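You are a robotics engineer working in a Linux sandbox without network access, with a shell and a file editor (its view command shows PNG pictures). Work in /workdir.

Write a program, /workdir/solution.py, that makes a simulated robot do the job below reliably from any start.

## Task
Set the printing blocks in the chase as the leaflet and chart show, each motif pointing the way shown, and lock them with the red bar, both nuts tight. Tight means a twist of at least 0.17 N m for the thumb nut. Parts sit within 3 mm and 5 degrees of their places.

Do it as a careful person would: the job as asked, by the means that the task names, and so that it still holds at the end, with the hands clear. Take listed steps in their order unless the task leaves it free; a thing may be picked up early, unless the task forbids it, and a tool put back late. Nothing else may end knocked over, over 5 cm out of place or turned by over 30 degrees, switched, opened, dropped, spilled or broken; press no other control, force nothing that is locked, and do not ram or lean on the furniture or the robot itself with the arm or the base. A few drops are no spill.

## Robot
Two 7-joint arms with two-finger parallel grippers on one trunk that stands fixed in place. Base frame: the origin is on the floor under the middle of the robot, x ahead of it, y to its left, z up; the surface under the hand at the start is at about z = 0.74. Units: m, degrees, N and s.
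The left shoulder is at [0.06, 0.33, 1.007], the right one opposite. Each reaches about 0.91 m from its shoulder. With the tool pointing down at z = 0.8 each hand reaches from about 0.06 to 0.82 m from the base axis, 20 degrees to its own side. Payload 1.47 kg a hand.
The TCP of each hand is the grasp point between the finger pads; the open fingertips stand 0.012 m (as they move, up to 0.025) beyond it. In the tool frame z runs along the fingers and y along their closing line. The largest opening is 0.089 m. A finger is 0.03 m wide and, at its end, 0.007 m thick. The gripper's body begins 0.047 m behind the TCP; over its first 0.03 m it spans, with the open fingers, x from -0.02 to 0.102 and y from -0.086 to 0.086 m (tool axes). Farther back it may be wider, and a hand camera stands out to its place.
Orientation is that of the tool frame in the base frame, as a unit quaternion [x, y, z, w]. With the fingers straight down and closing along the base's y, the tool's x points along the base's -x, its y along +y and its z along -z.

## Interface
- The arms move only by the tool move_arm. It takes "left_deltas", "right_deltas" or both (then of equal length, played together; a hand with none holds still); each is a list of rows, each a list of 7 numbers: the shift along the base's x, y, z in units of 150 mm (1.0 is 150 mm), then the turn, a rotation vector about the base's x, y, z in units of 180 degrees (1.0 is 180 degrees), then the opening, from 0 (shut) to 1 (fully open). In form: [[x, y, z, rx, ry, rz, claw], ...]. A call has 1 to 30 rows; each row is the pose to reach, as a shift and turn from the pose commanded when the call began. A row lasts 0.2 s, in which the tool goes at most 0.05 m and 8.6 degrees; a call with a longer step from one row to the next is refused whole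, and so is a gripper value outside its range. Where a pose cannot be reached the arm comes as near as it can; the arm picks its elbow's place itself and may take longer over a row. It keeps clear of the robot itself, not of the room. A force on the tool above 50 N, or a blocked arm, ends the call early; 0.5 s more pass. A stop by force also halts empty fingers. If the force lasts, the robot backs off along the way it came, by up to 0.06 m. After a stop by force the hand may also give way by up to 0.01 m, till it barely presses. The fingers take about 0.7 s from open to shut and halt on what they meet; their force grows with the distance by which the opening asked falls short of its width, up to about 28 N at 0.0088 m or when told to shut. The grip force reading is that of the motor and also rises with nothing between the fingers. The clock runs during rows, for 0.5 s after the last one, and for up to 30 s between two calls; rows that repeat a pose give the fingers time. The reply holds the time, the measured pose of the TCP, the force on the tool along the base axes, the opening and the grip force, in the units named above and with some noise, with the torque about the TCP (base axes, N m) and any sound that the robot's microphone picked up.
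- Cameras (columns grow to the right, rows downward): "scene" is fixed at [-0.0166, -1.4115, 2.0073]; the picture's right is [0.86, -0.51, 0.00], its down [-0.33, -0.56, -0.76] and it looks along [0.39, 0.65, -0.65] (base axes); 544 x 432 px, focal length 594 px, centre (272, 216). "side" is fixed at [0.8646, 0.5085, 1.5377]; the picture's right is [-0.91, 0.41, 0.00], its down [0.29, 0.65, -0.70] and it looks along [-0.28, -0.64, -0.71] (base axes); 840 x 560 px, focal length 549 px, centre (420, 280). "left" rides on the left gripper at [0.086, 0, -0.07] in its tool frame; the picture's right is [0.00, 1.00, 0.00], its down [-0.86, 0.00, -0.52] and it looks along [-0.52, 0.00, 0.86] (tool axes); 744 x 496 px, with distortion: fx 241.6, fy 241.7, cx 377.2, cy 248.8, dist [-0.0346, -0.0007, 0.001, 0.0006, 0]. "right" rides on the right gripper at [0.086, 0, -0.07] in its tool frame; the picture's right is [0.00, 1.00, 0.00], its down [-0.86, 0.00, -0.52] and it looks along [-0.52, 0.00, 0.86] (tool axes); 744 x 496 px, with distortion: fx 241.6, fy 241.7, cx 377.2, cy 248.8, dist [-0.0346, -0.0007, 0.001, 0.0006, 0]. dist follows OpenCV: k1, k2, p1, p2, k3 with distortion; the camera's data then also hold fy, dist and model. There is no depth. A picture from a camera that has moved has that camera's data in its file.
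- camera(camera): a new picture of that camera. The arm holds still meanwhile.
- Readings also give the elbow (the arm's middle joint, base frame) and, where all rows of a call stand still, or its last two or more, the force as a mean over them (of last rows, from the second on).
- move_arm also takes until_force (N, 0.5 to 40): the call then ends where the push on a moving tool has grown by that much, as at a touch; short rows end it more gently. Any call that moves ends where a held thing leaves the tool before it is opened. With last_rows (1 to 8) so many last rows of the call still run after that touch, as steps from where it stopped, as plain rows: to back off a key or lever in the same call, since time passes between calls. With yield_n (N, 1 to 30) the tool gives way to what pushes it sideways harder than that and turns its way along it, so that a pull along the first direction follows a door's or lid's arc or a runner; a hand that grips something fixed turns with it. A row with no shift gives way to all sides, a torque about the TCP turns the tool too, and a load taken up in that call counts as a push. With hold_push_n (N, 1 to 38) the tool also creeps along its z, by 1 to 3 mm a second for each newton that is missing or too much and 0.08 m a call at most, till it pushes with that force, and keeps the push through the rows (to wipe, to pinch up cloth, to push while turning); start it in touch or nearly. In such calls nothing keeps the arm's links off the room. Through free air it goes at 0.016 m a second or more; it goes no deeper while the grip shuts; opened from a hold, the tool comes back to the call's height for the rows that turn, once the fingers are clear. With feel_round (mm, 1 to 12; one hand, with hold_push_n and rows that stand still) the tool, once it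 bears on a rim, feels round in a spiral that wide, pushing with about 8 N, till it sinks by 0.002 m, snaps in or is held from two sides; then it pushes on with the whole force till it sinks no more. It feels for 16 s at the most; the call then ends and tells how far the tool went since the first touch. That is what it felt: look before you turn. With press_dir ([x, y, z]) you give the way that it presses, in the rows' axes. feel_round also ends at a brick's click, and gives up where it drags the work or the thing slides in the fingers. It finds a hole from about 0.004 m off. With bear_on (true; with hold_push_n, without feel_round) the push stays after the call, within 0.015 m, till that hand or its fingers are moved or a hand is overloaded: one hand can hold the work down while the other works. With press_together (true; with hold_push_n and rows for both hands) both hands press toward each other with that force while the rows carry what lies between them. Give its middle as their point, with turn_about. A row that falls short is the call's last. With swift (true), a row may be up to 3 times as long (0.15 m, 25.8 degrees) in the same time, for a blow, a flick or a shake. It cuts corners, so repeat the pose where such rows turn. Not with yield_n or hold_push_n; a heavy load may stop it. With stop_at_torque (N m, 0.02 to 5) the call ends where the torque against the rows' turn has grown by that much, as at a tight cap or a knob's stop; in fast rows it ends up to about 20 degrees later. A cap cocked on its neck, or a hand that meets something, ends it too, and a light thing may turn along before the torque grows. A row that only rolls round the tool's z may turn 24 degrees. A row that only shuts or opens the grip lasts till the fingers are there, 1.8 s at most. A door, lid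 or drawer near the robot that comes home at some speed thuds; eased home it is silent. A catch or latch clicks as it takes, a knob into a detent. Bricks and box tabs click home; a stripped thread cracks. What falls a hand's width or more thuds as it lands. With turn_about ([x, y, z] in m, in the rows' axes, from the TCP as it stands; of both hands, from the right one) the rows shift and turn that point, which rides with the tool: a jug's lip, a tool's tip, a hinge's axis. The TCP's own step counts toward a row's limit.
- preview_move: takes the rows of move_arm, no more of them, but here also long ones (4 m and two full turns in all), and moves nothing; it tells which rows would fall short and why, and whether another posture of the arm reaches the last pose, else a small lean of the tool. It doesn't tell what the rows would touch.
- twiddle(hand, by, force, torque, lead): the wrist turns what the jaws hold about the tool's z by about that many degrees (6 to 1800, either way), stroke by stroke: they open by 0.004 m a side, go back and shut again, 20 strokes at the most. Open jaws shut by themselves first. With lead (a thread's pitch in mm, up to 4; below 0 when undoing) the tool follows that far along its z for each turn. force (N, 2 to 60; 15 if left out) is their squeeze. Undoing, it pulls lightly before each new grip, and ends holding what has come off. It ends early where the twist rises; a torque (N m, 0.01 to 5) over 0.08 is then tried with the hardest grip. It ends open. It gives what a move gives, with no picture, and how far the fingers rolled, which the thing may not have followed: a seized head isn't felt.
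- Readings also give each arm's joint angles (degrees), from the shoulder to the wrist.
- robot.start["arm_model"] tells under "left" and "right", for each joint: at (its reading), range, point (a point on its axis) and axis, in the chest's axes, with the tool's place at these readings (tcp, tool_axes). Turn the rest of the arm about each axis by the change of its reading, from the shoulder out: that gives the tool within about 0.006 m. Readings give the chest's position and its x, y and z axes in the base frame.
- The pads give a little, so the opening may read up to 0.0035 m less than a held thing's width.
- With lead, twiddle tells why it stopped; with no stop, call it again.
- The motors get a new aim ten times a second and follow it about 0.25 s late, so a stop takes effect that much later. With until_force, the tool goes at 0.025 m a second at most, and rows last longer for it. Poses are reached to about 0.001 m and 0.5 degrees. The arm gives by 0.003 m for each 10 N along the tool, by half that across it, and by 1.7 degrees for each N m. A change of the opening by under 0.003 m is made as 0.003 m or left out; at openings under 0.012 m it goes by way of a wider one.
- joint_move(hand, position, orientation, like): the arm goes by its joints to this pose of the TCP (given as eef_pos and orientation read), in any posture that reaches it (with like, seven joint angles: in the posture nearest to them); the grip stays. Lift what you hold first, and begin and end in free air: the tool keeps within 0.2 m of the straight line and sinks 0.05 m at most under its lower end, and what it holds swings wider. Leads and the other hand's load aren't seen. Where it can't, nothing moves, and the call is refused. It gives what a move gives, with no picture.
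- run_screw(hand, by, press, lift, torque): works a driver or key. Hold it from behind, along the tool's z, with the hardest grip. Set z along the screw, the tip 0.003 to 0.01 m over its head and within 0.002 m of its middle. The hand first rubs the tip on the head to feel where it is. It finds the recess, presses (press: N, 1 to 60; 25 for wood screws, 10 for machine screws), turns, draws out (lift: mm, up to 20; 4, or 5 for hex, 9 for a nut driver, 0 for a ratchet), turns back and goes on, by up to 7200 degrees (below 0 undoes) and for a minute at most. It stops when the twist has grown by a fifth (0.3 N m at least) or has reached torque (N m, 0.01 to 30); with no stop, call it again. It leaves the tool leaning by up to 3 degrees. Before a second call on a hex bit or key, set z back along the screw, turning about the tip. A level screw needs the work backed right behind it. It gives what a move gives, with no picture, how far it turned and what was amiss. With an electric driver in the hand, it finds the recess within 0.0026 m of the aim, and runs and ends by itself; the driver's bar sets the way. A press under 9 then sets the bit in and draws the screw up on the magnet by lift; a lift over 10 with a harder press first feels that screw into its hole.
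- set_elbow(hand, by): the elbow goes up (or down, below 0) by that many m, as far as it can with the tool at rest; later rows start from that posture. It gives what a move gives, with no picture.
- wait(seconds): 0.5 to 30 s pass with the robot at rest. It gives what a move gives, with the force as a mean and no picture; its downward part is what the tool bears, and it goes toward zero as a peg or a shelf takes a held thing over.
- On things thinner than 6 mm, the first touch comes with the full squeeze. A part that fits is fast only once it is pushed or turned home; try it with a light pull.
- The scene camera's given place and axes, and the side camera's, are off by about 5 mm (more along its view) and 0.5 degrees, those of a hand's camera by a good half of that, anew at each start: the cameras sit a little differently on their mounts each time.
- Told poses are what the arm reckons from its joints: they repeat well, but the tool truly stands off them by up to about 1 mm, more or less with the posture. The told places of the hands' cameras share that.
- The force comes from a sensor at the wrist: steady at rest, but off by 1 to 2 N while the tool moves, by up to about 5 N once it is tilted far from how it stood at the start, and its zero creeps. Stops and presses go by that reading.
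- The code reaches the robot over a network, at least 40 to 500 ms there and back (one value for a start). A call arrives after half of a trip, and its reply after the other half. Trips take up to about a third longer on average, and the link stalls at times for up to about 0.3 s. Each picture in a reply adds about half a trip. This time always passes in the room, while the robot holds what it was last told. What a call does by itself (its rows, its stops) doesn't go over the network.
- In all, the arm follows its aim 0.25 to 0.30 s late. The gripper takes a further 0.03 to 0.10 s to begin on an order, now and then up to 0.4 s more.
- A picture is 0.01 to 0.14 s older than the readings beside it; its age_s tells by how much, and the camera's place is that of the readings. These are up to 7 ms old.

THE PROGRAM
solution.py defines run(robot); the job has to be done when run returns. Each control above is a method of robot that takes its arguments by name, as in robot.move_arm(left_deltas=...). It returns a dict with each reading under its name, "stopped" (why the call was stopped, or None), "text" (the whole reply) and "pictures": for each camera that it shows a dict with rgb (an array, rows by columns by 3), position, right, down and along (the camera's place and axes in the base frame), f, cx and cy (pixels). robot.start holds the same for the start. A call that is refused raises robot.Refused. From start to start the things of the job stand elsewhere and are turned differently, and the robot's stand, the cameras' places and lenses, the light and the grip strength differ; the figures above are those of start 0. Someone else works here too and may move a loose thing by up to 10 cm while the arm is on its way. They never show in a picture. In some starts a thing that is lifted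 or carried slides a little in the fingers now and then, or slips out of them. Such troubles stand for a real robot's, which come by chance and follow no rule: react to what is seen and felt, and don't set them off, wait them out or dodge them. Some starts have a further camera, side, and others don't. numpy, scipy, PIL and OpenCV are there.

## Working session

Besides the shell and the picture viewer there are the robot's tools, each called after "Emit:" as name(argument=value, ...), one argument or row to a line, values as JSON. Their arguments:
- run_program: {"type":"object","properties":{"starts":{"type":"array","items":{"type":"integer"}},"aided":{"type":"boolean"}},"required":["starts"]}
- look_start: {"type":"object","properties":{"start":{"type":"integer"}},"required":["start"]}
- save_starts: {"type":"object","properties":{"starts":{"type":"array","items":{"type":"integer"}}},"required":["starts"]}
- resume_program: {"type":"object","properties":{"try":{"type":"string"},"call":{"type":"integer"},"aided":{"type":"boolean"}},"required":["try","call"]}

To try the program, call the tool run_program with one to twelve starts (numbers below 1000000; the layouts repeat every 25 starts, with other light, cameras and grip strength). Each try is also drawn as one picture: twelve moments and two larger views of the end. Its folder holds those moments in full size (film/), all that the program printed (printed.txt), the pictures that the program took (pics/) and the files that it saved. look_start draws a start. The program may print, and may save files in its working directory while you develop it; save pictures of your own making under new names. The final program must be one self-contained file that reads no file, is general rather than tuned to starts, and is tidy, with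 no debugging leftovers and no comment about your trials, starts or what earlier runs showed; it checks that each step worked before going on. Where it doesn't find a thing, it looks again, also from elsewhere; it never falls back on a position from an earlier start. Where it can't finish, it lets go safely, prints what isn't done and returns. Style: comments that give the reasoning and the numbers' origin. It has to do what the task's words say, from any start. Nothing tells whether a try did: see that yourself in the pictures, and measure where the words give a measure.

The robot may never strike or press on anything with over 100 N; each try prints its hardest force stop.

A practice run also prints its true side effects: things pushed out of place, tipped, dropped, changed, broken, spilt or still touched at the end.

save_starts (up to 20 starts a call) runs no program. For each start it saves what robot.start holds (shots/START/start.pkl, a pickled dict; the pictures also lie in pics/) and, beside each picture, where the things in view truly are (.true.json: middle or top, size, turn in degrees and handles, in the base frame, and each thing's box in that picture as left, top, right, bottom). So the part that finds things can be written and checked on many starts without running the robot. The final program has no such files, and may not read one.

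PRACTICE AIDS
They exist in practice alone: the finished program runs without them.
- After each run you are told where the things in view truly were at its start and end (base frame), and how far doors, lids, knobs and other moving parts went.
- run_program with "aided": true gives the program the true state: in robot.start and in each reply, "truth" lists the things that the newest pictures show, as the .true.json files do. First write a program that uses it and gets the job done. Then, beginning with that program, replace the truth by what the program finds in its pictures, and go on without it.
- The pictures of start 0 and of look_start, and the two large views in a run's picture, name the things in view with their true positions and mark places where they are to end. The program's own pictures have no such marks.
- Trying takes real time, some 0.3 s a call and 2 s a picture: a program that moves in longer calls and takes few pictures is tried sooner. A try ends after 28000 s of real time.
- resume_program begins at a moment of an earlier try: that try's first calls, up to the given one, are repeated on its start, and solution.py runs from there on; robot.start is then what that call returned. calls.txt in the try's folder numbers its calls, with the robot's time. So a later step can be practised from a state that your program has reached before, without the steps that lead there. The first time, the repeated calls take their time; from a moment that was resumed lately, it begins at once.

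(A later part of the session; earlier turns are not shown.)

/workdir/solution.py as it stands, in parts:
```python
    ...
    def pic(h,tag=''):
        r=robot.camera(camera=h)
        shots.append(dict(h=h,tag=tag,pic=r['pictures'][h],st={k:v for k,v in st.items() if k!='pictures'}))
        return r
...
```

Emit:
run_program(
  starts=[0],
  aided=true,
)

```text
start 0: the program ran to its end; ended at 93 s after 79 calls; force stops 0; side effects: none; picture: runs/004_start0/film.png
truly, at the start (base frame, m): flower block middle [0.801, 0.067, 0.752], turned 141.0 degrees; leaf block middle [0.695, 0.07, 0.752], turned -88.0 degrees; tulip block middle [0.54, -0.382, 0.752], turned 26.0 degrees; half spacer middle [0.757, 0.133, 0.748], turned -173.0 degrees; tulip block middle [0.549, 0.082, 0.752], turned 53.0 degrees; flower block middle [0.718, -0.624, 0.752], turned 138.0 degrees; leaf block middle [0.534, -0.013, 0.752], turned -51.0 degrees; flower block middle [0.524, -0.535, 0.752], turned 142.0 degrees; leaf block middle [0.376, -0.312, 0.752], turned -8.0 degrees; tulip block middle [0.473, 0.055, 0.752], turned 4.0 degrees; half spacer middle [0.782, -0.38, 0.748], turned 142.0 degrees; tulip block middle [0.399, -0.207, 0.752], turned -20.0 degrees; flower block middle [0.615, -0.644, 0.752], turned 139.0 degrees; leaf block middle [0.604, 0.195, 0.752], turned -147.0 degrees; locking bar middle [0.783, -0.167, 0.751], turned -93.0 degrees; thumb nut middle [0.556, 0.288, 0.746], turned -93.0 degrees
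truly, at the end (base frame, m): flower block middle [0.801, 0.067, 0.752], turned 141.0 degrees; leaf block middle [0.695, 0.07, 0.752], turned -88.0 degrees; tulip block middle [0.54, -0.382, 0.752], turned 26.0 degrees; half spacer middle [0.757, 0.133, 0.748], turned -173.0 degrees; tulip block middle [0.549, 0.082, 0.752], turned 53.0 degrees; flower block middle [0.718, -0.624, 0.752], turned 138.0 degrees; leaf block middle [0.534, -0.013, 0.752], turned -51.0 degrees; flower block middle [0.524, -0.535, 0.752], turned 142.0 degrees; leaf block middle [0.376, -0.312, 0.752], turned -8.0 degrees; tulip block middle [0.473, 0.055, 0.752], turned 4.0 degrees; half spacer middle [0.782, -0.38, 0.748], turned 142.0 degrees; tulip block middle [0.399, -0.207, 0.752], turned -20.0 degrees; flower block middle [0.615, -0.644, 0.752], turned 139.0 degrees; leaf block middle [0.604, 0.195, 0.752], turned -147.0 degrees; locking bar middle [0.783, -0.167, 0.751], turned -93.0 degrees; thumb nut middle [0.556, 0.288, 0.746], turned -93.0 degrees
999, -0.4502, 0.7743] 0.0105 [0.0, 0.1, 0.0] None [] [11.3, -17.0, -45.7, 168.6, -28.0, 26.1, -97.6]
right [ 0.3   -0.45   0.745] [0.3004, -0.4495, 0.7655] 0.0105 [-0.2, -0.2, 0.8] stopped in row 2 (right hand): the force on the tool changed by as much as was asked; the commanded pose now lies on the row's line, as far along as the tool got [] [12.9, -13.9, -47.0, 168.8, -26.4, 22.9, -98.6]
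  touch [0.3003, -0.4496, 0.7655] 0.0105 [0.0, 0.3, 0.4]
right [ 0.3   -0.45   0.775] [0.3, -0.4508, 0.7747] 0.0 [0.0, 0.1, 0.0] None [] [11.0, -16.9, -45.1, 168.5, -28.5, 26.3, -96.9]
right [ 0.3   -0.45   0.775] [0.3, -0.45, 0.7749] 0.0 [0.0, 0.0, -0.1] None [] [11.7, -17.0, -45.9, 168.3, -27.4, 26.7, -98.4]
right [ 0.3   -0.45   0.745] [0.3007, -0.4496, 0.7645] 0.0 [0.0, 0.1, 0.7] stopped in row 2 (right hand): the force on the tool changed by as much as was asked; the commanded pose now lies on the row's line, as far along as the tool got [] [13.7, -13.5, -47.4, 168.4, -25.4, 23.1, -99.6]
  touch [0.3005, -0.4496, 0.7645] 0.0 [0.1, -0.1, 0.6]
clock: 82.0
left_eef_pos: [0.3506, 0.3493, 1.0503]
left_orientation: [0.0, 1.0, 0.0, 0.0]
left_ft_force: [0.2, -0.2, 0.4]
left_mean force: [0.05, -0.31, 0.22]
left_ft_torque: [0.02, 0.02, -0.01]
left_opening: 0.0888
left_grip_force: 0.0
left_joint angles: [37.3, -44.0, -28.3, 134.9, -19.3, 85.7, -162.4]
left_elbow: [-0.06, 0.453, 1.2501]
right_eef_pos: [0.3005, -0.4496, 0.7645]
right_orientation: [0.705, 0.71, 0.001, -0.003]
right_ft_force: [0.1, -0.1, 0.6]
right_mean force: [0.2, 0.12, 0.71]
right_ft_torque: [-0.04, -0.03, 0.0]
right_opening: 0.0
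right_grip_force: 19.9
right_joint angles: [13.7, -13.5, -47.5, 168.5, -25.5, 23.1, -99.6]
right_elbow: [0.036, -0.376, 1.3]
chest position: [-0.0001, 0.0001, 1.007]
chest axes: [[1.0, 0.0, 0.0], [0.0, 1.0, 0.0], [0.0, 0.0, 1.0]]
right [ 0.45 -0.12  0.9 ] [0.4495, -0.1196, 0.9] 0.04 [0.0, 0.1, 0.6] None [] [56.9, -0.4, -28.4, 129.1, -0.4, 51.2, -151.0]
left [0.45 0.12 0.98] [0.4288, 0.1665, 0.9948] 0.0888 [0.2, -0.3, 0.3] None ['left hand out of reach, approached as far as the arm can: row 10 (row 10: joint 2, 7 at its end (1 is at the shoulder); short by 0.011 m and 4.0 degrees)'] [125.3, -115.5, -47.3, 133.5, -76.8, 109.3, -175.2]
right [ 0.45 -0.12  0.9 ] [0.4501, -0.1198, 0.9003] 0.04 [0.2, 0.2, 0.0] None [] [53.6, -0.2, -25.3, 128.8, -0.2, 51.4, -61.6]
right [ 0.45 -0.12  0.9 ] [0.4503, -0.1199, 0.9002] 0.0888 [0.2, 0.1, 0.1] None [] [53.6, -0.2, -25.3, 128.8, -0.2, 51.4, -61.7]
```

```bash
cd /workdir/runs/004_start0; ls; head -c 600 printed.txt; echo; grep -E "touch|reach" printed.txt | cut -c1-260; grep -A3 -E "^right \[ 0.6  -0.18  0.9" printed.txt | cut -c1-400; python3 -c "
import pickle
from PIL import Image
S=pickle.load(open('shots.pkl','rb'))
for k in range(2):
  W=Image.new('RGB',(744*2,496*3))
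  for i,j in enumerate([[1,3,4,6,7,8],[10,11,16,-3,-2,-1]][k]): W.paste(Image.fromarray(S[j]['pic']['rgb']).rotate(180),(744*(i%2),496*(i//2)))
  W.save(f'/tmp/m{k}.png')
"
```

```text
calls.txt
film
film.png
pics
printed.txt
shots.pkl
solution.py
[{'name': 'flower block', 'centre': [0.801, 0.067, 0.752], 'size': [0.04, 0.04, 0.023], 'yaw': 141.0, 'tilt': 0, 'foot_top_z': [0.74, 0.763]}, {'name': 'leaf block', 'centre': [0.695, 0.07, 0.752], 'size': [0.04, 0.04, 0.023], 'yaw': -88.0, 'tilt': 0, 'foot_top_z': [0.74, 0.763]}, {'name': 'tulip block', 'centre': [0.54, -0.382, 0.752], 'size': [0.04, 0.04, 0.023], 'yaw': 26.0, 'tilt': 0, 'foot_top_z': [0.74, 0.763]}, {'name': 'half spacer', 'centre': [0.757, 0.133, 0.748], 'size': [0.04, 0.02, 0.015], 'yaw': -173.0, 'tilt': 0, 'foot_top_z': [0.74, 0.755]}, {'name': 'tulip block', 'centre': [0
  touch [0.2996, -0.4502, 0.7526] 0.0888 [-0.7, -0.2, 1.4]
  touch [0.2998, -0.4503, 0.7589] 0.0716 [0.1, 0.0, 0.2]
  touch [0.3002, -0.4495, 0.7629] 0.0537 [-0.3, 0.3, 1.1]
  touch [0.3002, -0.4496, 0.7646] 0.0397 [-0.1, -0.1, 0.9]
  touch [0.3006, -0.4498, 0.7652] 0.0243 [0.1, 0.1, 0.3]
  touch [0.3003, -0.4496, 0.7655] 0.0105 [0.0, 0.3, 0.4]
  touch [0.3005, -0.4496, 0.7645] 0.0 [0.1, -0.1, 0.6]
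left [0.45 0.12 0.98] [0.4288, 0.1665, 0.9948] 0.0888 [0.2, -0.3, 0.3] None ['left hand out of reach, approached as far as the arm can: row 10 (row 10: joint 2, 7 at its end (1 is at the shoulder); short by 0.011 m and 4.0 degrees)'] [125.3, -115.5, -47.3, 133
right [ 0.6  -0.18  0.9 ] [0.6007, -0.1801, 0.9006] 0.0888 [0.1, 0.0, 1.0] None [] [36.2, 31.5, -28.0, 87.3, 16.4, 75.2, -175.5]
taken 
right [ 0.55 -0.18  0.8 ] [0.55, -0.1796, 0.8] 0.0888 [0.2, 0.2, 0.1] None [] [42.0, 24.0, -26.0, 118.2, 16.0, 40.9, -174.2]
right [ 0.68 -0.18  0.8 ] [0.6791, -0.1802, 0.7991] 0.0888 [0.4, -0.1, 0.0] None [] [23.3, 44.1, -13.1, 82.4, 11.0, 55.0, -172.3]
```

View /tmp/m0.png

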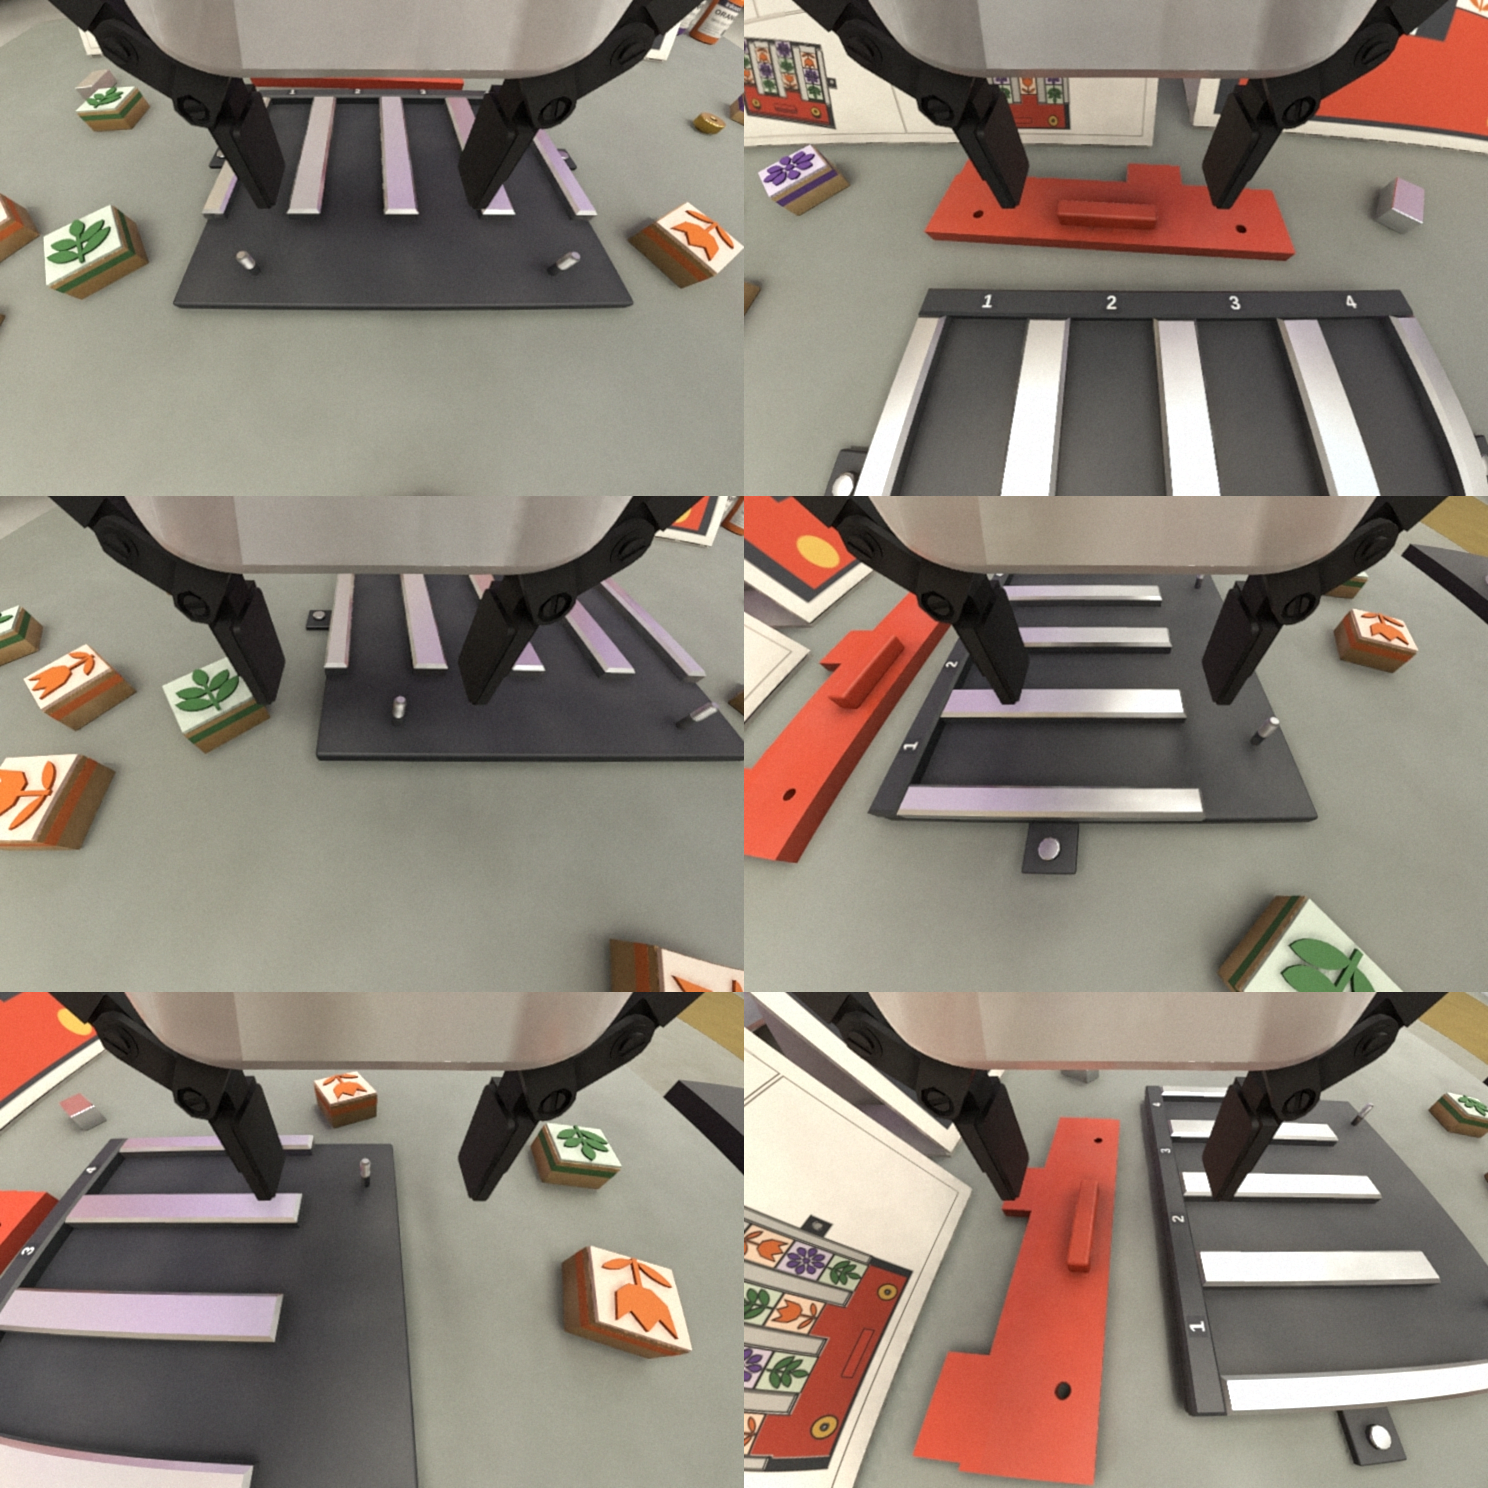

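View /tmp/m1.png

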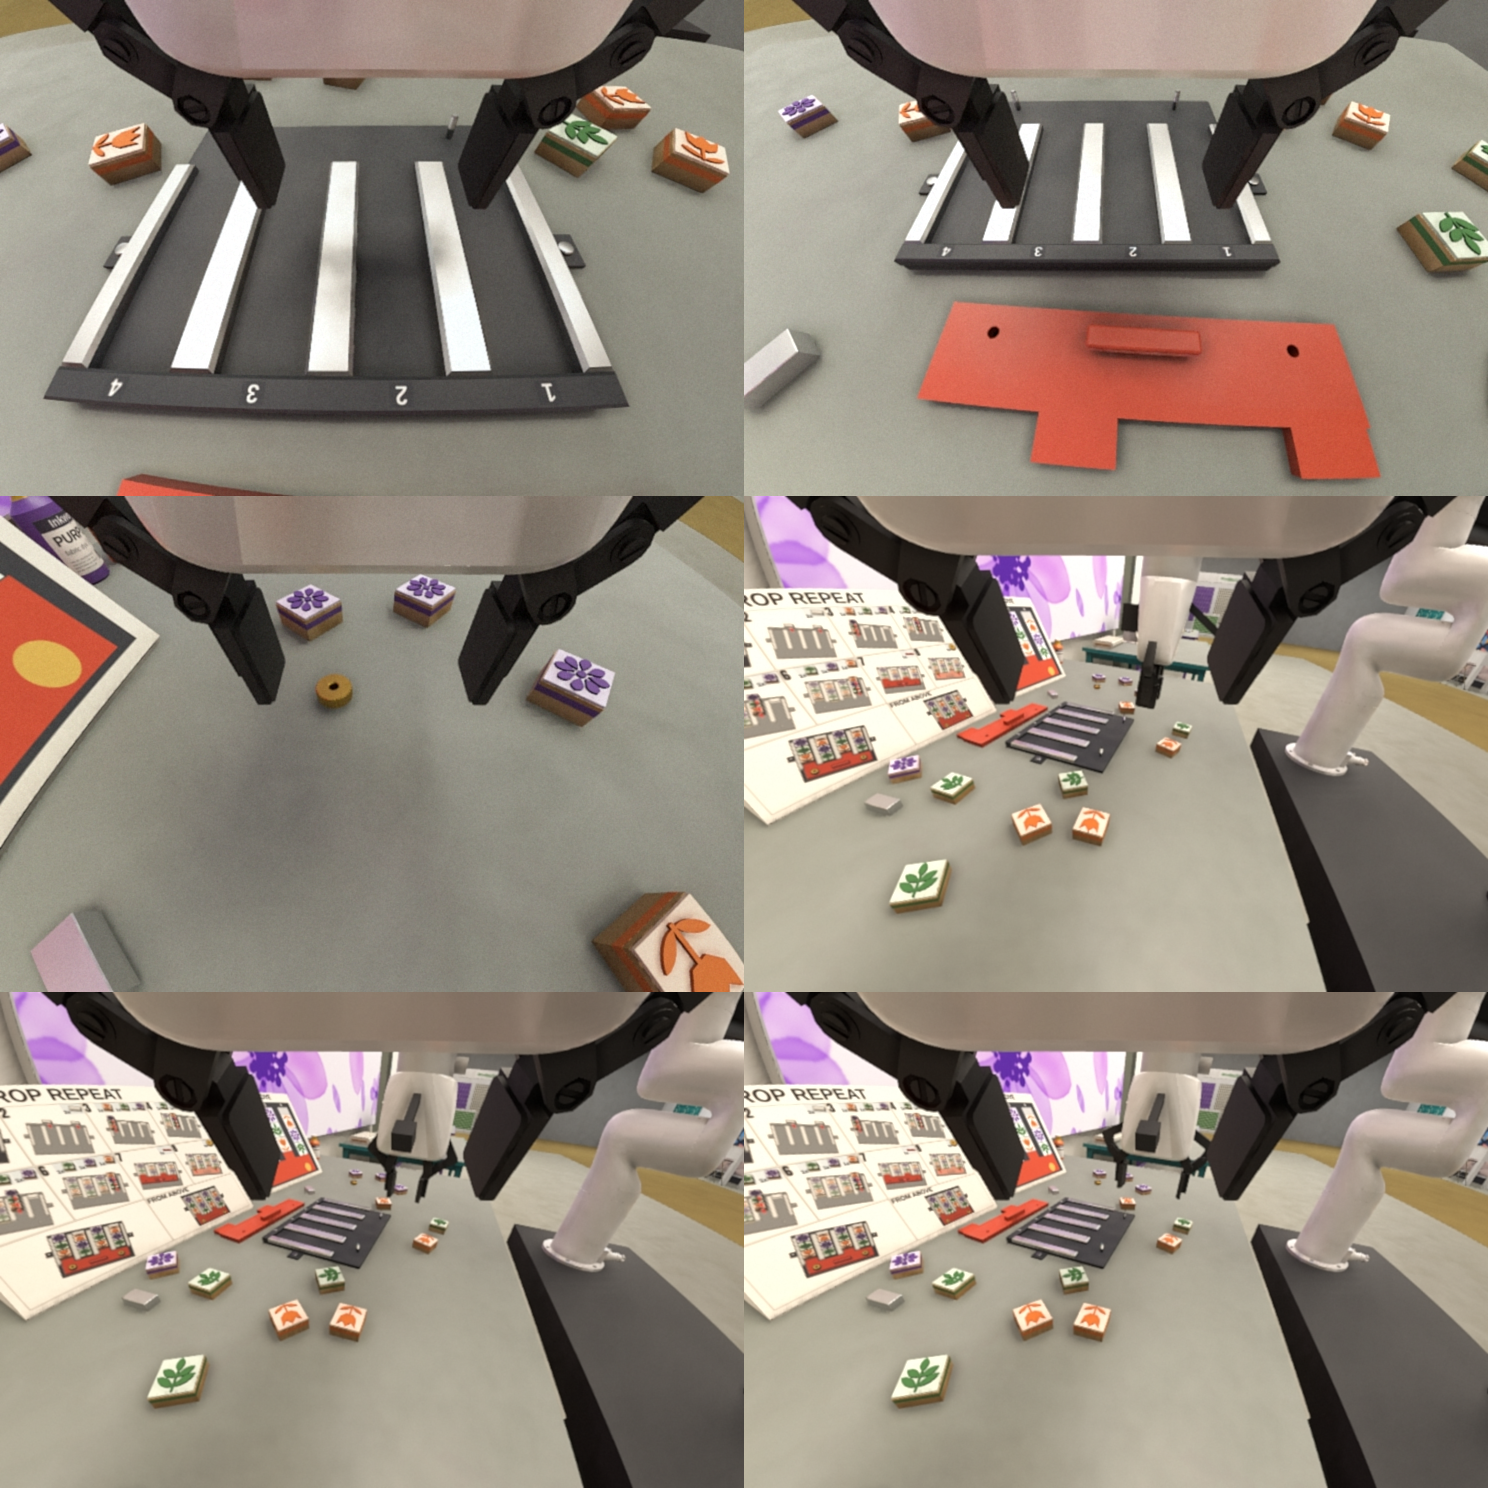

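```bash
cd /workdir/runs/004_start0; python3 -c "
import pickle, numpy as np
from PIL import Image
S=pickle.load(open('shots.pkl','rb'))
def cr(j,x,y,w=100,h=70):
    a=S[j]['pic']['rgb'][::-1,::-1].astype(float)/255
    im=Image.fromarray((a**0.6*255).astype('uint8')).crop((x-w//2,y-h//2,x+w//2,y+h//2)); return im.resize((500,350),Image.BICUBIC)
L=[cr(6,450,310),cr(6,510,232),cr(6,170,305),cr(1,400,205),cr(3,430,320),cr(4,400,205),cr(10,330,375),cr(8,320,385),cr(16,335,195)]
W=Image.new('RGB',(1500,1050))
for i,im in enumerate(L): W.paste(im,(500*(i%3),350*(i//3)))
W.save('/tmp/a.png')
"
```

```text
(no output)
```

View /tmp/a.png

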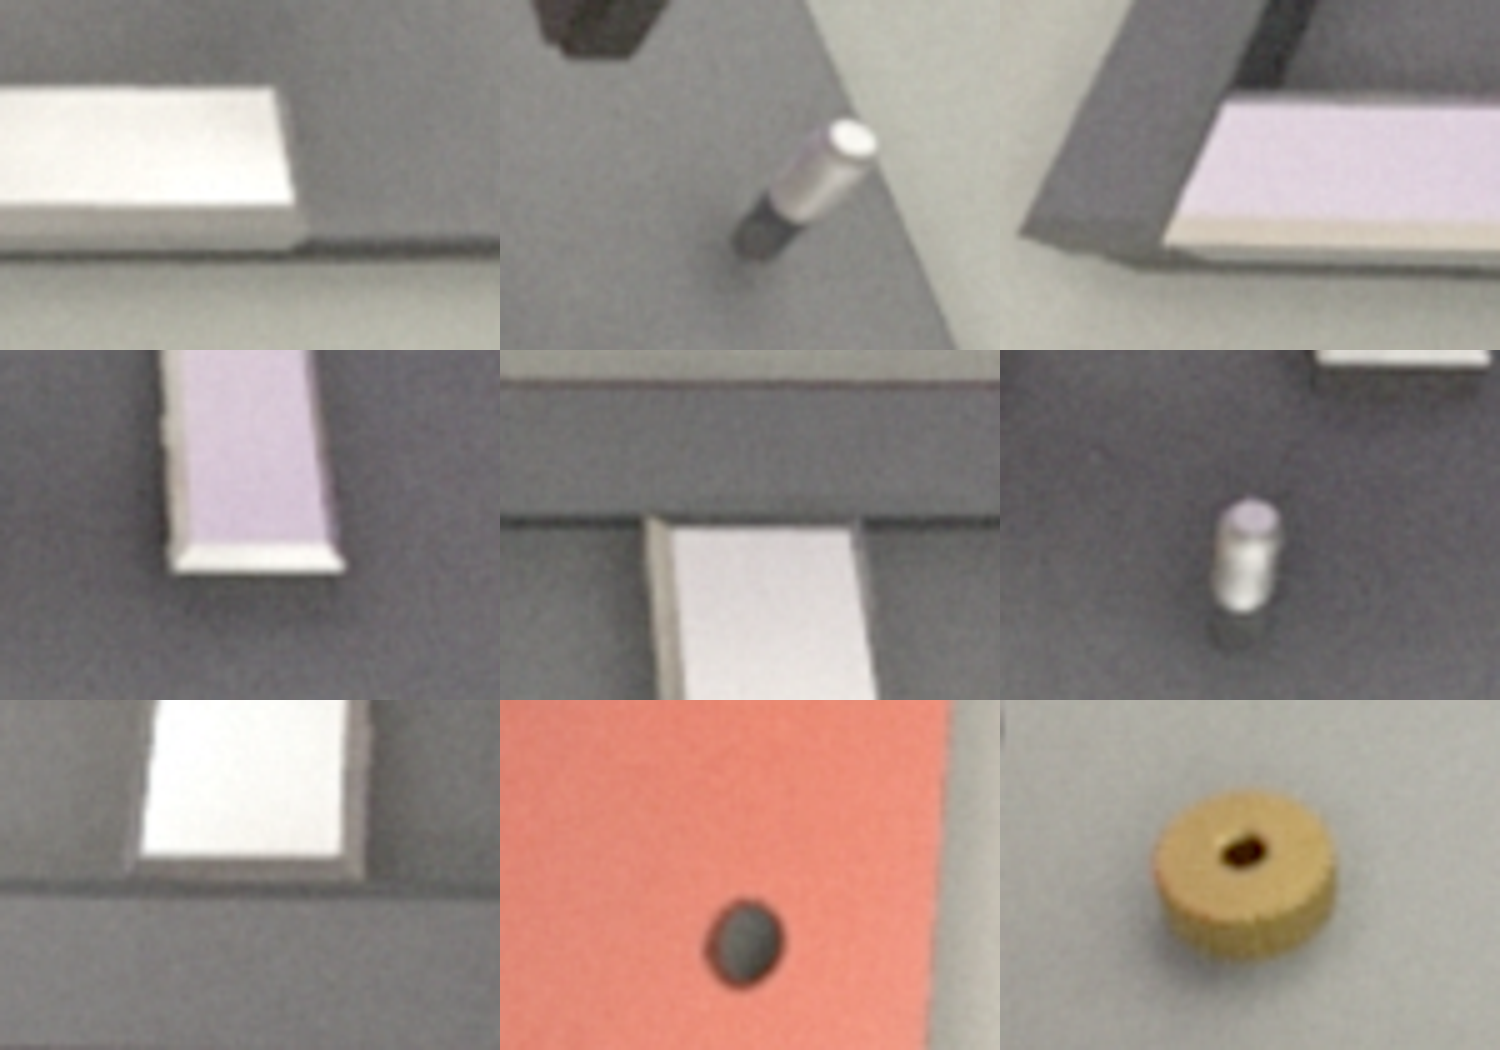

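```bash
cd /workdir; python3 -c "
import pickle, numpy as np
from scipy.spatial.transform import Rotation as Rot
np.set_printoptions(precision=4,suppress=True,linewidth=200)
for s in range(0,25,2):
  d=pickle.load(open(f'shots/{s}/start.pkl','rb'))
  for h in ('left','right')[s%4//2:][:1]:
    p=d['pictures'][h]; R=Rot.from_quat(d[h+'_orientation']).as_matrix()
    print(s,h,R.T@(p['position']-d[h+'_eef_pos']),R.T@p['along'],p['rgb'].shape,p['f'],p['fy'],p['cx'],p['cy'],p['dist'],p['rgb'].mean((0,1)).round(), d['pictures']['scene']['rgb'].shape,d['pictures']['scene']['f'],d[h+'_opening'])
"
mkdir -p dev; cat > dev/cam.py <<'E'
import numpy as np, cv2, pickle
from scipy.spatial.transform import Rotation as Rot
np.set_printoptions(precision=4,suppress=True,linewidth=200)
class Cam:
    def __init__(s,pic,d=np.zeros(6)):
        s.pic=pic; s.rgb=pic['rgb']; s.R0=np.array([pic['right'],pic['down'],pic['along']]).T; s.p0=np.array(pic['position'])
        s.K=np.array([[pic['f'],0,pic['cx']],[0,pic.get('fy',pic['f']),pic['cy']],[0,0,1]]); s.dist=np.array(pic.get('dist',np.zeros(5)),float); s.set(d)
    def set(s,d):
        s.R=s.R0@Rot.from_rotvec(d[3:6]).as_matrix(); s.p=s.p0+s.R0@d[:3]
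    def proj(s,P):
        Q=(np.asarray(P)-s.p)@s.R; z=np.maximum(Q[...,2],1e-3); x=Q[...,0]/z;y=Q[...,1]/z; r2=np.minimum(x*x+y*y,5)
        k1,k2,p1,p2,k3=s.dist; g=1+k1*r2+k2*r2*r2+k3*r2**3
        return np.stack([s.K[0,0]*(x*g+2*p1*x*y+p2*(r2+2*x*x))+s.K[0,2],s.K[1,1]*(y*g+p1*(r2+2*y*y)+2*p2*x*y)+s.K[1,2]],-1)
    def ray(s,uv):
        n=cv2.undistortPoints(np.array(uv,float).reshape(-1,1,2),s.K,s.dist).reshape(-1,2); d=np.c_[n,np.ones(len(n))]@s.R.T; return d/np.linalg.norm(d,axis=1)[:,None]
    def plane(s,uv,z):
        d=s.ray(uv); return s.p+d*((z-s.p[2])/d[:,2])[:,None]
    def ortho(s,x0,y0,z,w,h,res,yaw=0):
        v,u=np.mgrid[0:int(h/res),0:int(w/res)]; a=h/2-v*res; b=w/2-u*res; c,sn=np.cos(yaw),np.sin(yaw)
        uv=s.proj(np.stack([x0+c*a-sn*b,y0+sn*a+c*b,np.full(a.shape,z)],-1)).astype('f')
        return cv2.remap(s.rgb,uv[...,0],uv[...,1],cv2.INTER_CUBIC)
E
cd dev; python3 -c "
from cam import *
from PIL import Image
S=pickle.load(open('../runs/004_start0/shots.pkl','rb'))
a=Cam(S[0]['pic']).ortho(0.64,-0.185,0.752,0.32,0.40,0.0004); b=Cam(S[11]['pic']).ortho(0.64,-0.185,0.748,0.32,0.40,0.0004)
Image.fromarray(np.hstack([a,b])).save('/tmp/a.png')
"
```

```text
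0 left [ 0.0863 -0.0006 -0.0693] [-0.5182  0.      0.8553] (496, 744, 3) 241.6 241.7 377.2 248.8 [-0.0346 -0.0007  0.001   0.0006  0.    ] [151. 142. 127.] (432, 544, 3) 593.5 0.0888
2 right [ 0.0871 -0.0001 -0.0708] [-0.517  -0.0012  0.856 ] (496, 744, 3) 241.6 241.7 377.2 248.8 [-0.0346 -0.0007  0.001   0.0006  0.    ] [144. 127. 111.] (432, 544, 3) 593.5 0.0888
4 left [ 0.0866 -0.0002 -0.0695] [-0.5171  0.0017  0.8559] (496, 744, 3) 241.6 241.7 377.2 248.8 [-0.0346 -0.0007  0.001   0.0006  0.    ] [116. 105.  97.] (432, 544, 3) 477.3 0.0888
6 right [ 0.0872 -0.0003 -0.0705] [-0.5182 -0.      0.8552] (496, 744, 3) 241.6 241.7 377.2 248.8 [-0.0346 -0.0007  0.001   0.0006  0.    ] [106. 102.  92.] (432, 544, 3) 453.6 0.0887
8 left [ 0.0865 -0.0004 -0.0697] [-0.5173  0.001   0.8558] (496, 744, 3) 241.6 241.7 377.2 248.8 [-0.0346 -0.0007  0.001   0.0006  0.    ] [111. 105.  97.] (432, 544, 3) 377.2 0.0888
10 right [ 0.0874 -0.0004 -0.0705] [-0.516  -0.0005  0.8566] (496, 744, 3) 241.6 241.7 377.2 248.8 [-0.0346 -0.0007  0.001   0.0006  0.    ] [133. 129. 120.] (432, 544, 3) 468.7 0.0888
12 left [ 0.0866 -0.0005 -0.0691] [-0.517  -0.0012  0.856 ] (496, 744, 3) 241.6 241.7 377.2 248.8 [-0.0346 -0.0007  0.001   0.0006  0.    ] [155. 154. 148.] (432, 544, 3) 515.4 0.0889
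14 right [ 0.0876 -0.0001 -0.0707] [-0.5165 -0.0014  0.8563] (496, 744, 3) 241.6 241.7 377.2 248.8 [-0.0346 -0.0007  0.001   0.0006  0.    ] [134. 125. 111.] (432, 544, 3) 385.9 0.0887
16 left [ 0.0866 -0.0002 -0.0692] [-0.5169 -0.0002  0.8561] (496, 744, 3) 241.6 241.7 377.2 248.8 [-0.0346 -0.0007  0.001   0.0006  0.    ] [98. 98. 93.] (432, 544, 3) 593.5 0.0888
18 right [ 0.0872 -0.0004 -0.0707] [-0.5178  0.0006  0.8554] (496, 744, 3) 241.6 241.7 377.2 248.8 [-0.0346 -0.0007  0.001   0.0006  0.    ] [119. 115. 108.] (432, 544, 3) 484.6 0.0888
20 left [ 0.0863  0.     -0.0696] [-0.5171 -0.0012  0.8558] (496, 744, 3) 241.6 241.7 377.2 248.8 [-0.0346 -0.0007  0.001   0.0006  0.    ] [114. 109.  99.] (432, 544, 3) 502.2 0.0889
22 right [ 0.0874 -0.0001 -0.0706] [-0.5165 -0.0019  0.8564] (496, 744, 3) 241.6 241.7 377.2 248.8 [-0.0346 -0.0007  0.001   0.0006  0.    ] [115. 113. 105.] (432, 544, 3) 472.0 0.0887
24 left [ 0.0864 -0.0004 -0.0693] [-0.5166 -0.0018  0.8562] (496, 744, 3) 241.6 241.7 377.2 248.8 [-0.0346 -0.0007  0.001   0.0006  0.    ] [115. 110. 105.] (432, 544, 3) 416.3 0.0888
```

View /tmp/a.png

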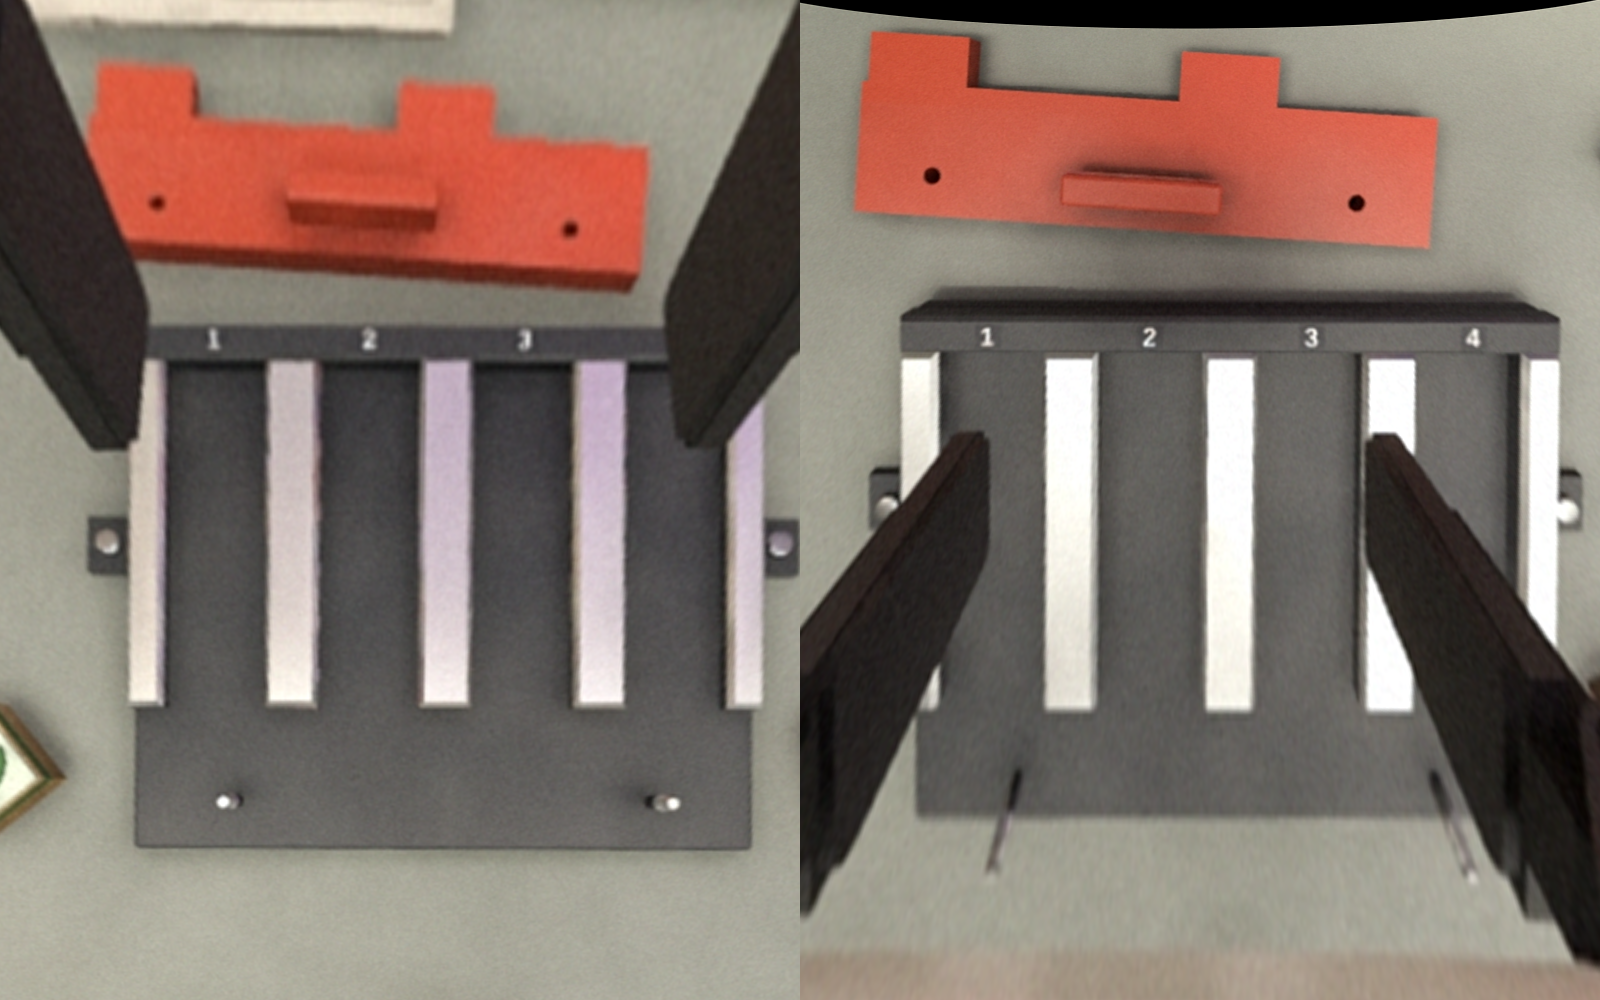

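```bash
cd /workdir/dev; cat > geo.py <<'E'
from cam import *
from scipy.optimize import least_squares
from scipy.ndimage import map_coordinates, gaussian_filter1d
from PIL import Image
S=pickle.load(open('../runs/004_start0/shots.pkl','rb'))[:16]
cams=[Cam(s['pic']) for s in S]
tools=[(np.array(s['st']['right_eef_pos']),Rot.from_quat(s['st']['right_orientation']).as_matrix()) for s in S]
par=dict(cx=691.,cy=-202.,cyaw=0.,pitch=61.,rw=20.,ow=14.,ch=1.5,rl=140.,r0=0.,rz=753.,hz=753.,ht=12.,pw=250.,pl=198.,pz=745.,
   bx=757.,by=-167.,byaw=-3.,bw=230.,bd=52.,bz=748.,tl=20.,tw=39.,hu=14.,hw=12.,hl=60.,hh=762.,hou=15.,hov=85.,hor=3.3,t0=740.)
def rect(u0,u1,v0,v1,z,skip=()):
    E=[((u0,v0,z),(u0,v1,z),(-1,0)),((u1,v0,z),(u1,v1,z),(1,0)),((u0,v0,z),(u1,v0,z),(0,-1)),((u0,v1,z),(u1,v1,z),(0,1))]
    return [e for i,e in enumerate(E) if i not in skip]
def model(p):
    g=type('o',(),p); C=[];B=[];boxC=[];boxB=[]
    def add(L,es,n1,n2,tag):
        for a,b,n in es:
            f=lambda k:np.array([n[0]*np.sin(np.radians(k)),n[1]*np.sin(np.radians(k)),np.cos(np.radians(k))])
            L.append((np.array(a),np.array(b),f(n1),f(n2),tag))
    for k in range(-2,3):
        v0,v1=k*g.pitch-g.rw/2,k*g.pitch+g.rw/2
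        if k==-2: v0=v1-g.ow
        if k==2: v1=v0+g.ow
        add(C,rect(-g.rl+g.ch,-g.ch,v0+g.ch,v1-g.ch,g.rz),0,45,'railtop')
        add(C,rect(-g.rl,0,v0,v1,g.rz-g.ch,(1,)),45,90,'railch')
        boxC.append((-g.rl,0,v0,v1,g.pz,g.rz-g.ch))
    add(C,rect(0,g.ht,-g.pw/2,g.pw/2,g.hz),0,90,'head'); boxC.append((0,g.ht,-g.pw/2,g.pw/2,g.pz,g.hz))
    add(C,rect(-g.pl,-g.rl,-g.pw/2,g.pw/2,g.pz,(1,)),0,90,'plate'); boxC.append((-g.pl,g.ht,-g.pw/2,g.pw/2,740,g.pz))
    add(B,rect(0,g.bd,-g.bw/2,g.bw/2,g.bz,(1,)),0,90,'bar'); boxB.append((0,g.bd,-g.bw/2,g.bw/2,740,g.bz))
    t1,t3=1.5*g.pitch,-.5*g.pitch
    add(B,[((g.bd,-g.bw/2,g.bz),(g.bd,t3-g.tw/2,g.bz),(1,0)),((g.bd,t3+g.tw/2,g.bz),(g.bd,t1-g.tw/2,g.bz),(1,0))],0,90,'bar')
    for t in (t1,t3):
        add(B,rect(g.bd,g.bd+g.tl,t-g.tw/2,t+g.tw/2,g.bz,(0,)),0,90,'tooth'); boxB.append((g.bd,g.bd+g.tl,t-g.tw/2,t+g.tw/2,740,g.bz))
    add(B,rect(g.hu-g.hw/2,g.hu+g.hw/2,-g.hl/2,g.hl/2,g.hh),0,90,'handle'); boxB.append((g.hu-g.hw/2,g.hu+g.hw/2,-g.hl/2,g.hl/2,740,g.hh))
    for s in(-1,1):
        for a in np.arange(12)*np.pi/6:
            c=np.array([g.hou+g.hor*np.cos(a),s*g.hov+g.hor*np.sin(a),g.bz]); t=np.array([-np.sin(a),np.cos(a),0])*.1
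            B.append((c-t,c+t,np.array([0,0,1.]),np.array([0,0,1.]),'hole'))
    return [(C,boxC,(g.cx,g.cy,g.cyaw)),(B,boxB,(g.bx,g.by,g.byaw))]
NS=None
def points(p):
    global NS
    M=model(p); out=[]; ns=[]; i=0; boxes=[]
    for E,bx,(x,y,yaw) in M:
        R=Rot.from_euler('z',yaw,degrees=True).as_matrix(); o=np.array([x,y,0]); boxes+=[(R,o,b) for b in bx]
        for a,b,n1,n2,tag in E:
            n=NS[i] if NS else max(1,int(np.linalg.norm(b-a)/5)); ns.append(n); i+=1
            t=(np.arange(n)+1)/(n+1); P=(a+t[:,None]*(b-a))@R.T+o; T=R@(b-a)/np.linalg.norm(b-a)
            out.append((P/1000,np.tile(T,(n,1)),np.tile(R@n1,(n,1)),np.tile(R@n2,(n,1)),np.array([tag]*n)))
    NS=ns
    return [np.concatenate(x) for x in zip(*out)]+[boxes]
def hit(P,eye,R,o,b,m):
    a=(P*1000-o)@R; e=(eye*1000-o)@R; d=e-a; lo=np.array(b[::2])+m; hi=np.array(b[1::2])-m
    t1=(lo-a)/d;t2=(hi-a)/d; tn=np.minimum(t1,t2).max(1); tf=np.maximum(t1,t2).min(1)
    return (tn<tf)&(tf>0)&(tn<1)
def measure(c,tool,P,T,N1,N2,tag,boxes,span):
    uv=c.proj(P); t=c.proj(P+T*1e-4)-uv; t/=np.linalg.norm(t,axis=1)[:,None]+1e-12; n=t[:,::-1]*[1,-1]
    e=c.p-P; e/=np.linalg.norm(e,axis=1)[:,None]; f1=(e*N1).sum(1); f2=(e*N2).sum(1)
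    ok=(f1>0.15)&(uv[:,0]>8)&(uv[:,0]<736)&(uv[:,1]>8)&(uv[:,1]<405)&(((P-c.p)@c.R)[:,2]>.03)
    ok&=~(np.isin(tag,['plate','head'])&(f2>0))
    for R,o,b in boxes: ok&=~hit(P,c.p,R,o,b,.3)
    for s in(-1,1):
        ok&=~hit(P,c.p,tool[1],tool[0]*1000,(-20,20,*sorted((s*41,s*60)),-60,17),0)
        ok&=~hit(P,c.p,tool[1],tool[0]*1000,(-22,22,*sorted((s*41,s*95)),-80,-18),0)
    I=np.nonzero(ok)[0]; ss=np.arange(-span-2,span+2.01,.25)
    G=uv[I,None,None]+n[I,None,None]*ss[None,:,None,None]+t[I,None,None]*np.array([-1,0,1.])[None,None,:,None]
    pr=np.stack([map_coordinates(c.rgb[...,k].astype(float),[G[...,1],G[...,0]],order=1).mean(2) for k in range(3)],-1)
    g=np.linalg.norm(gaussian_filter1d(pr,2,axis=1,order=1),axis=2)*4
    pk=(g[:,1:-1]>g[:,:-2])&(g[:,1:-1]>=g[:,2:])&(abs(ss[1:-1])<=span)
    sc=np.where(pk,g[:,1:-1]*np.exp(-.5*(ss[1:-1]/(span*.6))**2),0); j=sc.argmax(1)+1; r=np.arange(len(I))
    a,b,d=g[r,j-1],g[r,j],g[r,j+1]; off=ss[j]+.25*.5*(a-d)/(a-2*b+d-1e-9)
    k=(sc.max(1)>0)&(b>12)
    return I[k],(uv[I]+n[I]*off[:,None])[k],n[I][k]
def solve(free,span,pv=0):
    global par,D,V
    P,T,N1,N2,tag,boxes=points(par); ms=[measure(c,t,P,T,N1,N2,tag,boxes,span) for c,t in zip(cams,tools)]
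    def res(x,split=False):
        p=dict(par); p.update(zip(free,x)); d=x[len(free):len(free)+6]/1000; P=points(p)[0]; o=[]; v=x[len(free)+6:].reshape(-1,6)/1000 if pv else V
        for c,(I,uv,n),w in zip(cams,ms,v):
            c.set(d); c.p=c.p+w[:3]; c.R=Rot.from_rotvec(w[3:]).as_matrix()@c.R; o.append(((c.proj(P[I])-uv)*n).sum(1))
        if split: return o
        return np.concatenate(o+[(v*1000/[.5,.5,.5,1,1,1]).ravel()*.5])
    x=np.r_[[par[k] for k in free],D*1000,V.ravel()*1000 if pv else []]
    r=least_squares(res,x,loss='soft_l1',f_scale=.3,max_nfev=6); o=res(r.x,1)
    par.update(zip(free,r.x)); D=r.x[len(free):len(free)+6]/1000
    if pv: V=r.x[len(free)+6:].reshape(-1,6)/1000
    print(span,sum(map(len,o)),np.median(abs(np.concatenate(o))).round(3),D*1000,flush=True)
    return ms,o,tag
D=np.zeros(6); V=np.zeros((16,6))
pose=['cx','cy','cyaw','bx','by','byaw']
def show(js):
    P=points(par)[0]; ims=[]
    for j in js:
        im=cams[j].rgb.copy()
        for u,v in cams[j].proj(P):
            if 0<=u<743 and 0<=v<495: im[int(round(v)),int(round(u))]=(0,255,0)
        ims.append(im[::-1,::-1])
    Image.fromarray(np.hstack(ims)).save('/tmp/a.png')
if __name__=='__main__':
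    c=cams[0]
    par['cx']=696.5;par['cy']=-203.5; par['bx']=746.5; par['by']=-169
    for sp in(10,8,6,4): solve(pose,sp)
    allp=[k for k in par if k not in('r0','t0','bz')]
    for sp in(4,3,2,1.5): solve(allp,sp)
    print({k:round(float(v),2) for k,v in par.items()})
    for sp in(1.5,1.2): ms,o,tag=solve(allp,sp,1)
    print({k:round(float(v),2) for k,v in par.items()}); print((V*1000).round(2))
    pickle.dump((par,D,V),open('geo.pkl','wb')); show([2,11])
E
time python3 geo.py
```

```text
10 7062 1.437 [ 2.1787  0.9653  1.0004 -2.5714  1.1541 -0.4618]
8 8273 1.21 [ 2.5649  0.4352  1.4651 -7.155   2.409  -2.6147]
6 8212 1.131 [ 2.5724  0.4272  1.5437 -7.4449  2.499  -2.4343]
4 8052 0.994 [ 2.5718  0.1263  1.6417 -8.6827  2.8404 -2.8885]
4 8051 0.736 [ 2.8276  0.5267  0.3432 -6.8105  1.7319 -3.3588]
3 8027 0.606 [ 2.8422  0.5096  0.167  -6.5739  1.8473 -3.8741]
2 7597 0.493 [ 2.8292  0.5063  0.0725 -6.4936  2.1154 -4.2279]
1.5 7231 0.443 [ 2.7999  0.5029  0.0515 -6.4652  2.3033 -4.4506]
{'cx': 700.58, 'cy': -199.23, 'cyaw': 0.08, 'pitch': 62.06, 'rw': 21.28, 'ow': 14.73, 'ch': 2.01, 'rl': 140.06, 'r0': 0.0, 'rz': 753.97, 'hz': 752.79, 'ht': 13.73, 'pw': 255.75, 'pl': 198.01, 'pz': 744.77, 'bx': 746.86, 'by': -164.26, 'byaw': -3.44, 'bw': 230.94, 'bd': 52.23, 'bz': 748.0, 'tl': 20.03, 'tw': 39.6, 'hu': 14.94, 'hw': 11.99, 'hl': 59.54, 'hh': 760.37, 'hou': 16.04, 'hov': 85.27, 'hor': 3.17, 't0': 740.0}
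1.5 7210 0.232 [ 2.8096  0.5252 -0.0181 -6.3455  2.2547 -4.4171]
1.2 6982 0.163 [ 2.7448  0.8756 -0.0043 -4.3712  2.4241 -4.138 ]
{'cx': 700.43, 'cy': -199.41, 'cyaw': 0.04, 'pitch': 62.09, 'rw': 21.34, 'ow': 14.8, 'ch': 2.02, 'rl': 140.1, 'r0': 0.0, 'rz': 753.84, 'hz': 752.84, 'ht': 13.67, 'pw': 255.75, 'pl': 197.91, 'pz': 744.77, 'bx': 746.85, 'by': -164.23, 'byaw': -3.5, 'bw': 230.67, 'bd': 52.34, 'bz': 748.0, 'tl': 20.07, 'tw': 39.35, 'hu': 15.14, 'hw': 11.65, 'hl': 59.45, 'hh': 759.95, 'hou': 16.04, 'hov': 85.2, 'hor': 3.14, 't0': 740.0}
[[ 1.13  0.42  1.03 -0.01 -0.41  0.23]
 [ 0.08 -0.35  0.01 -0.06  0.2  -0.09]
 [ 0.09 -0.11 -0.28 -0.71  1.18 -0.3 ]
 [-0.38 -0.16 -0.63 -0.31  0.32 -0.15]
 [-0.19 -0.31 -0.43 -0.08  0.05 -0.04]
 [ 0.08 -0.17  0.11 -0.22  0.11 -0.7 ]
 [-0.2   0.24 -0.09 -0.19  0.54 -0.02]
 [-0.24  0.03 -0.39  0.18  0.13  0.08]
 [ 0.13  0.83  0.75 -0.04 -0.37  0.49]
 [-0.2  -0.78  0.15  0.01  0.31 -0.74]
 [-0.03 -0.17 -0.32 -0.96  0.59 -0.06]
 [ 0.14  0.11 -0.38 -0.09  0.32 -0.28]
 [-0.31 -0.28  0.49 -0.56  0.34 -0.48]
 [ 0.55  0.48  0.11 -0.81 -0.14  0.86]
 [ 0.09  0.21  0.46 -0.13  0.13  0.48]
 [-0.31  0.17 -0.42 -0.57  0.5   0.54]]
real	0m10.064s
user	0m13.924s
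sys	0m0.184s
```

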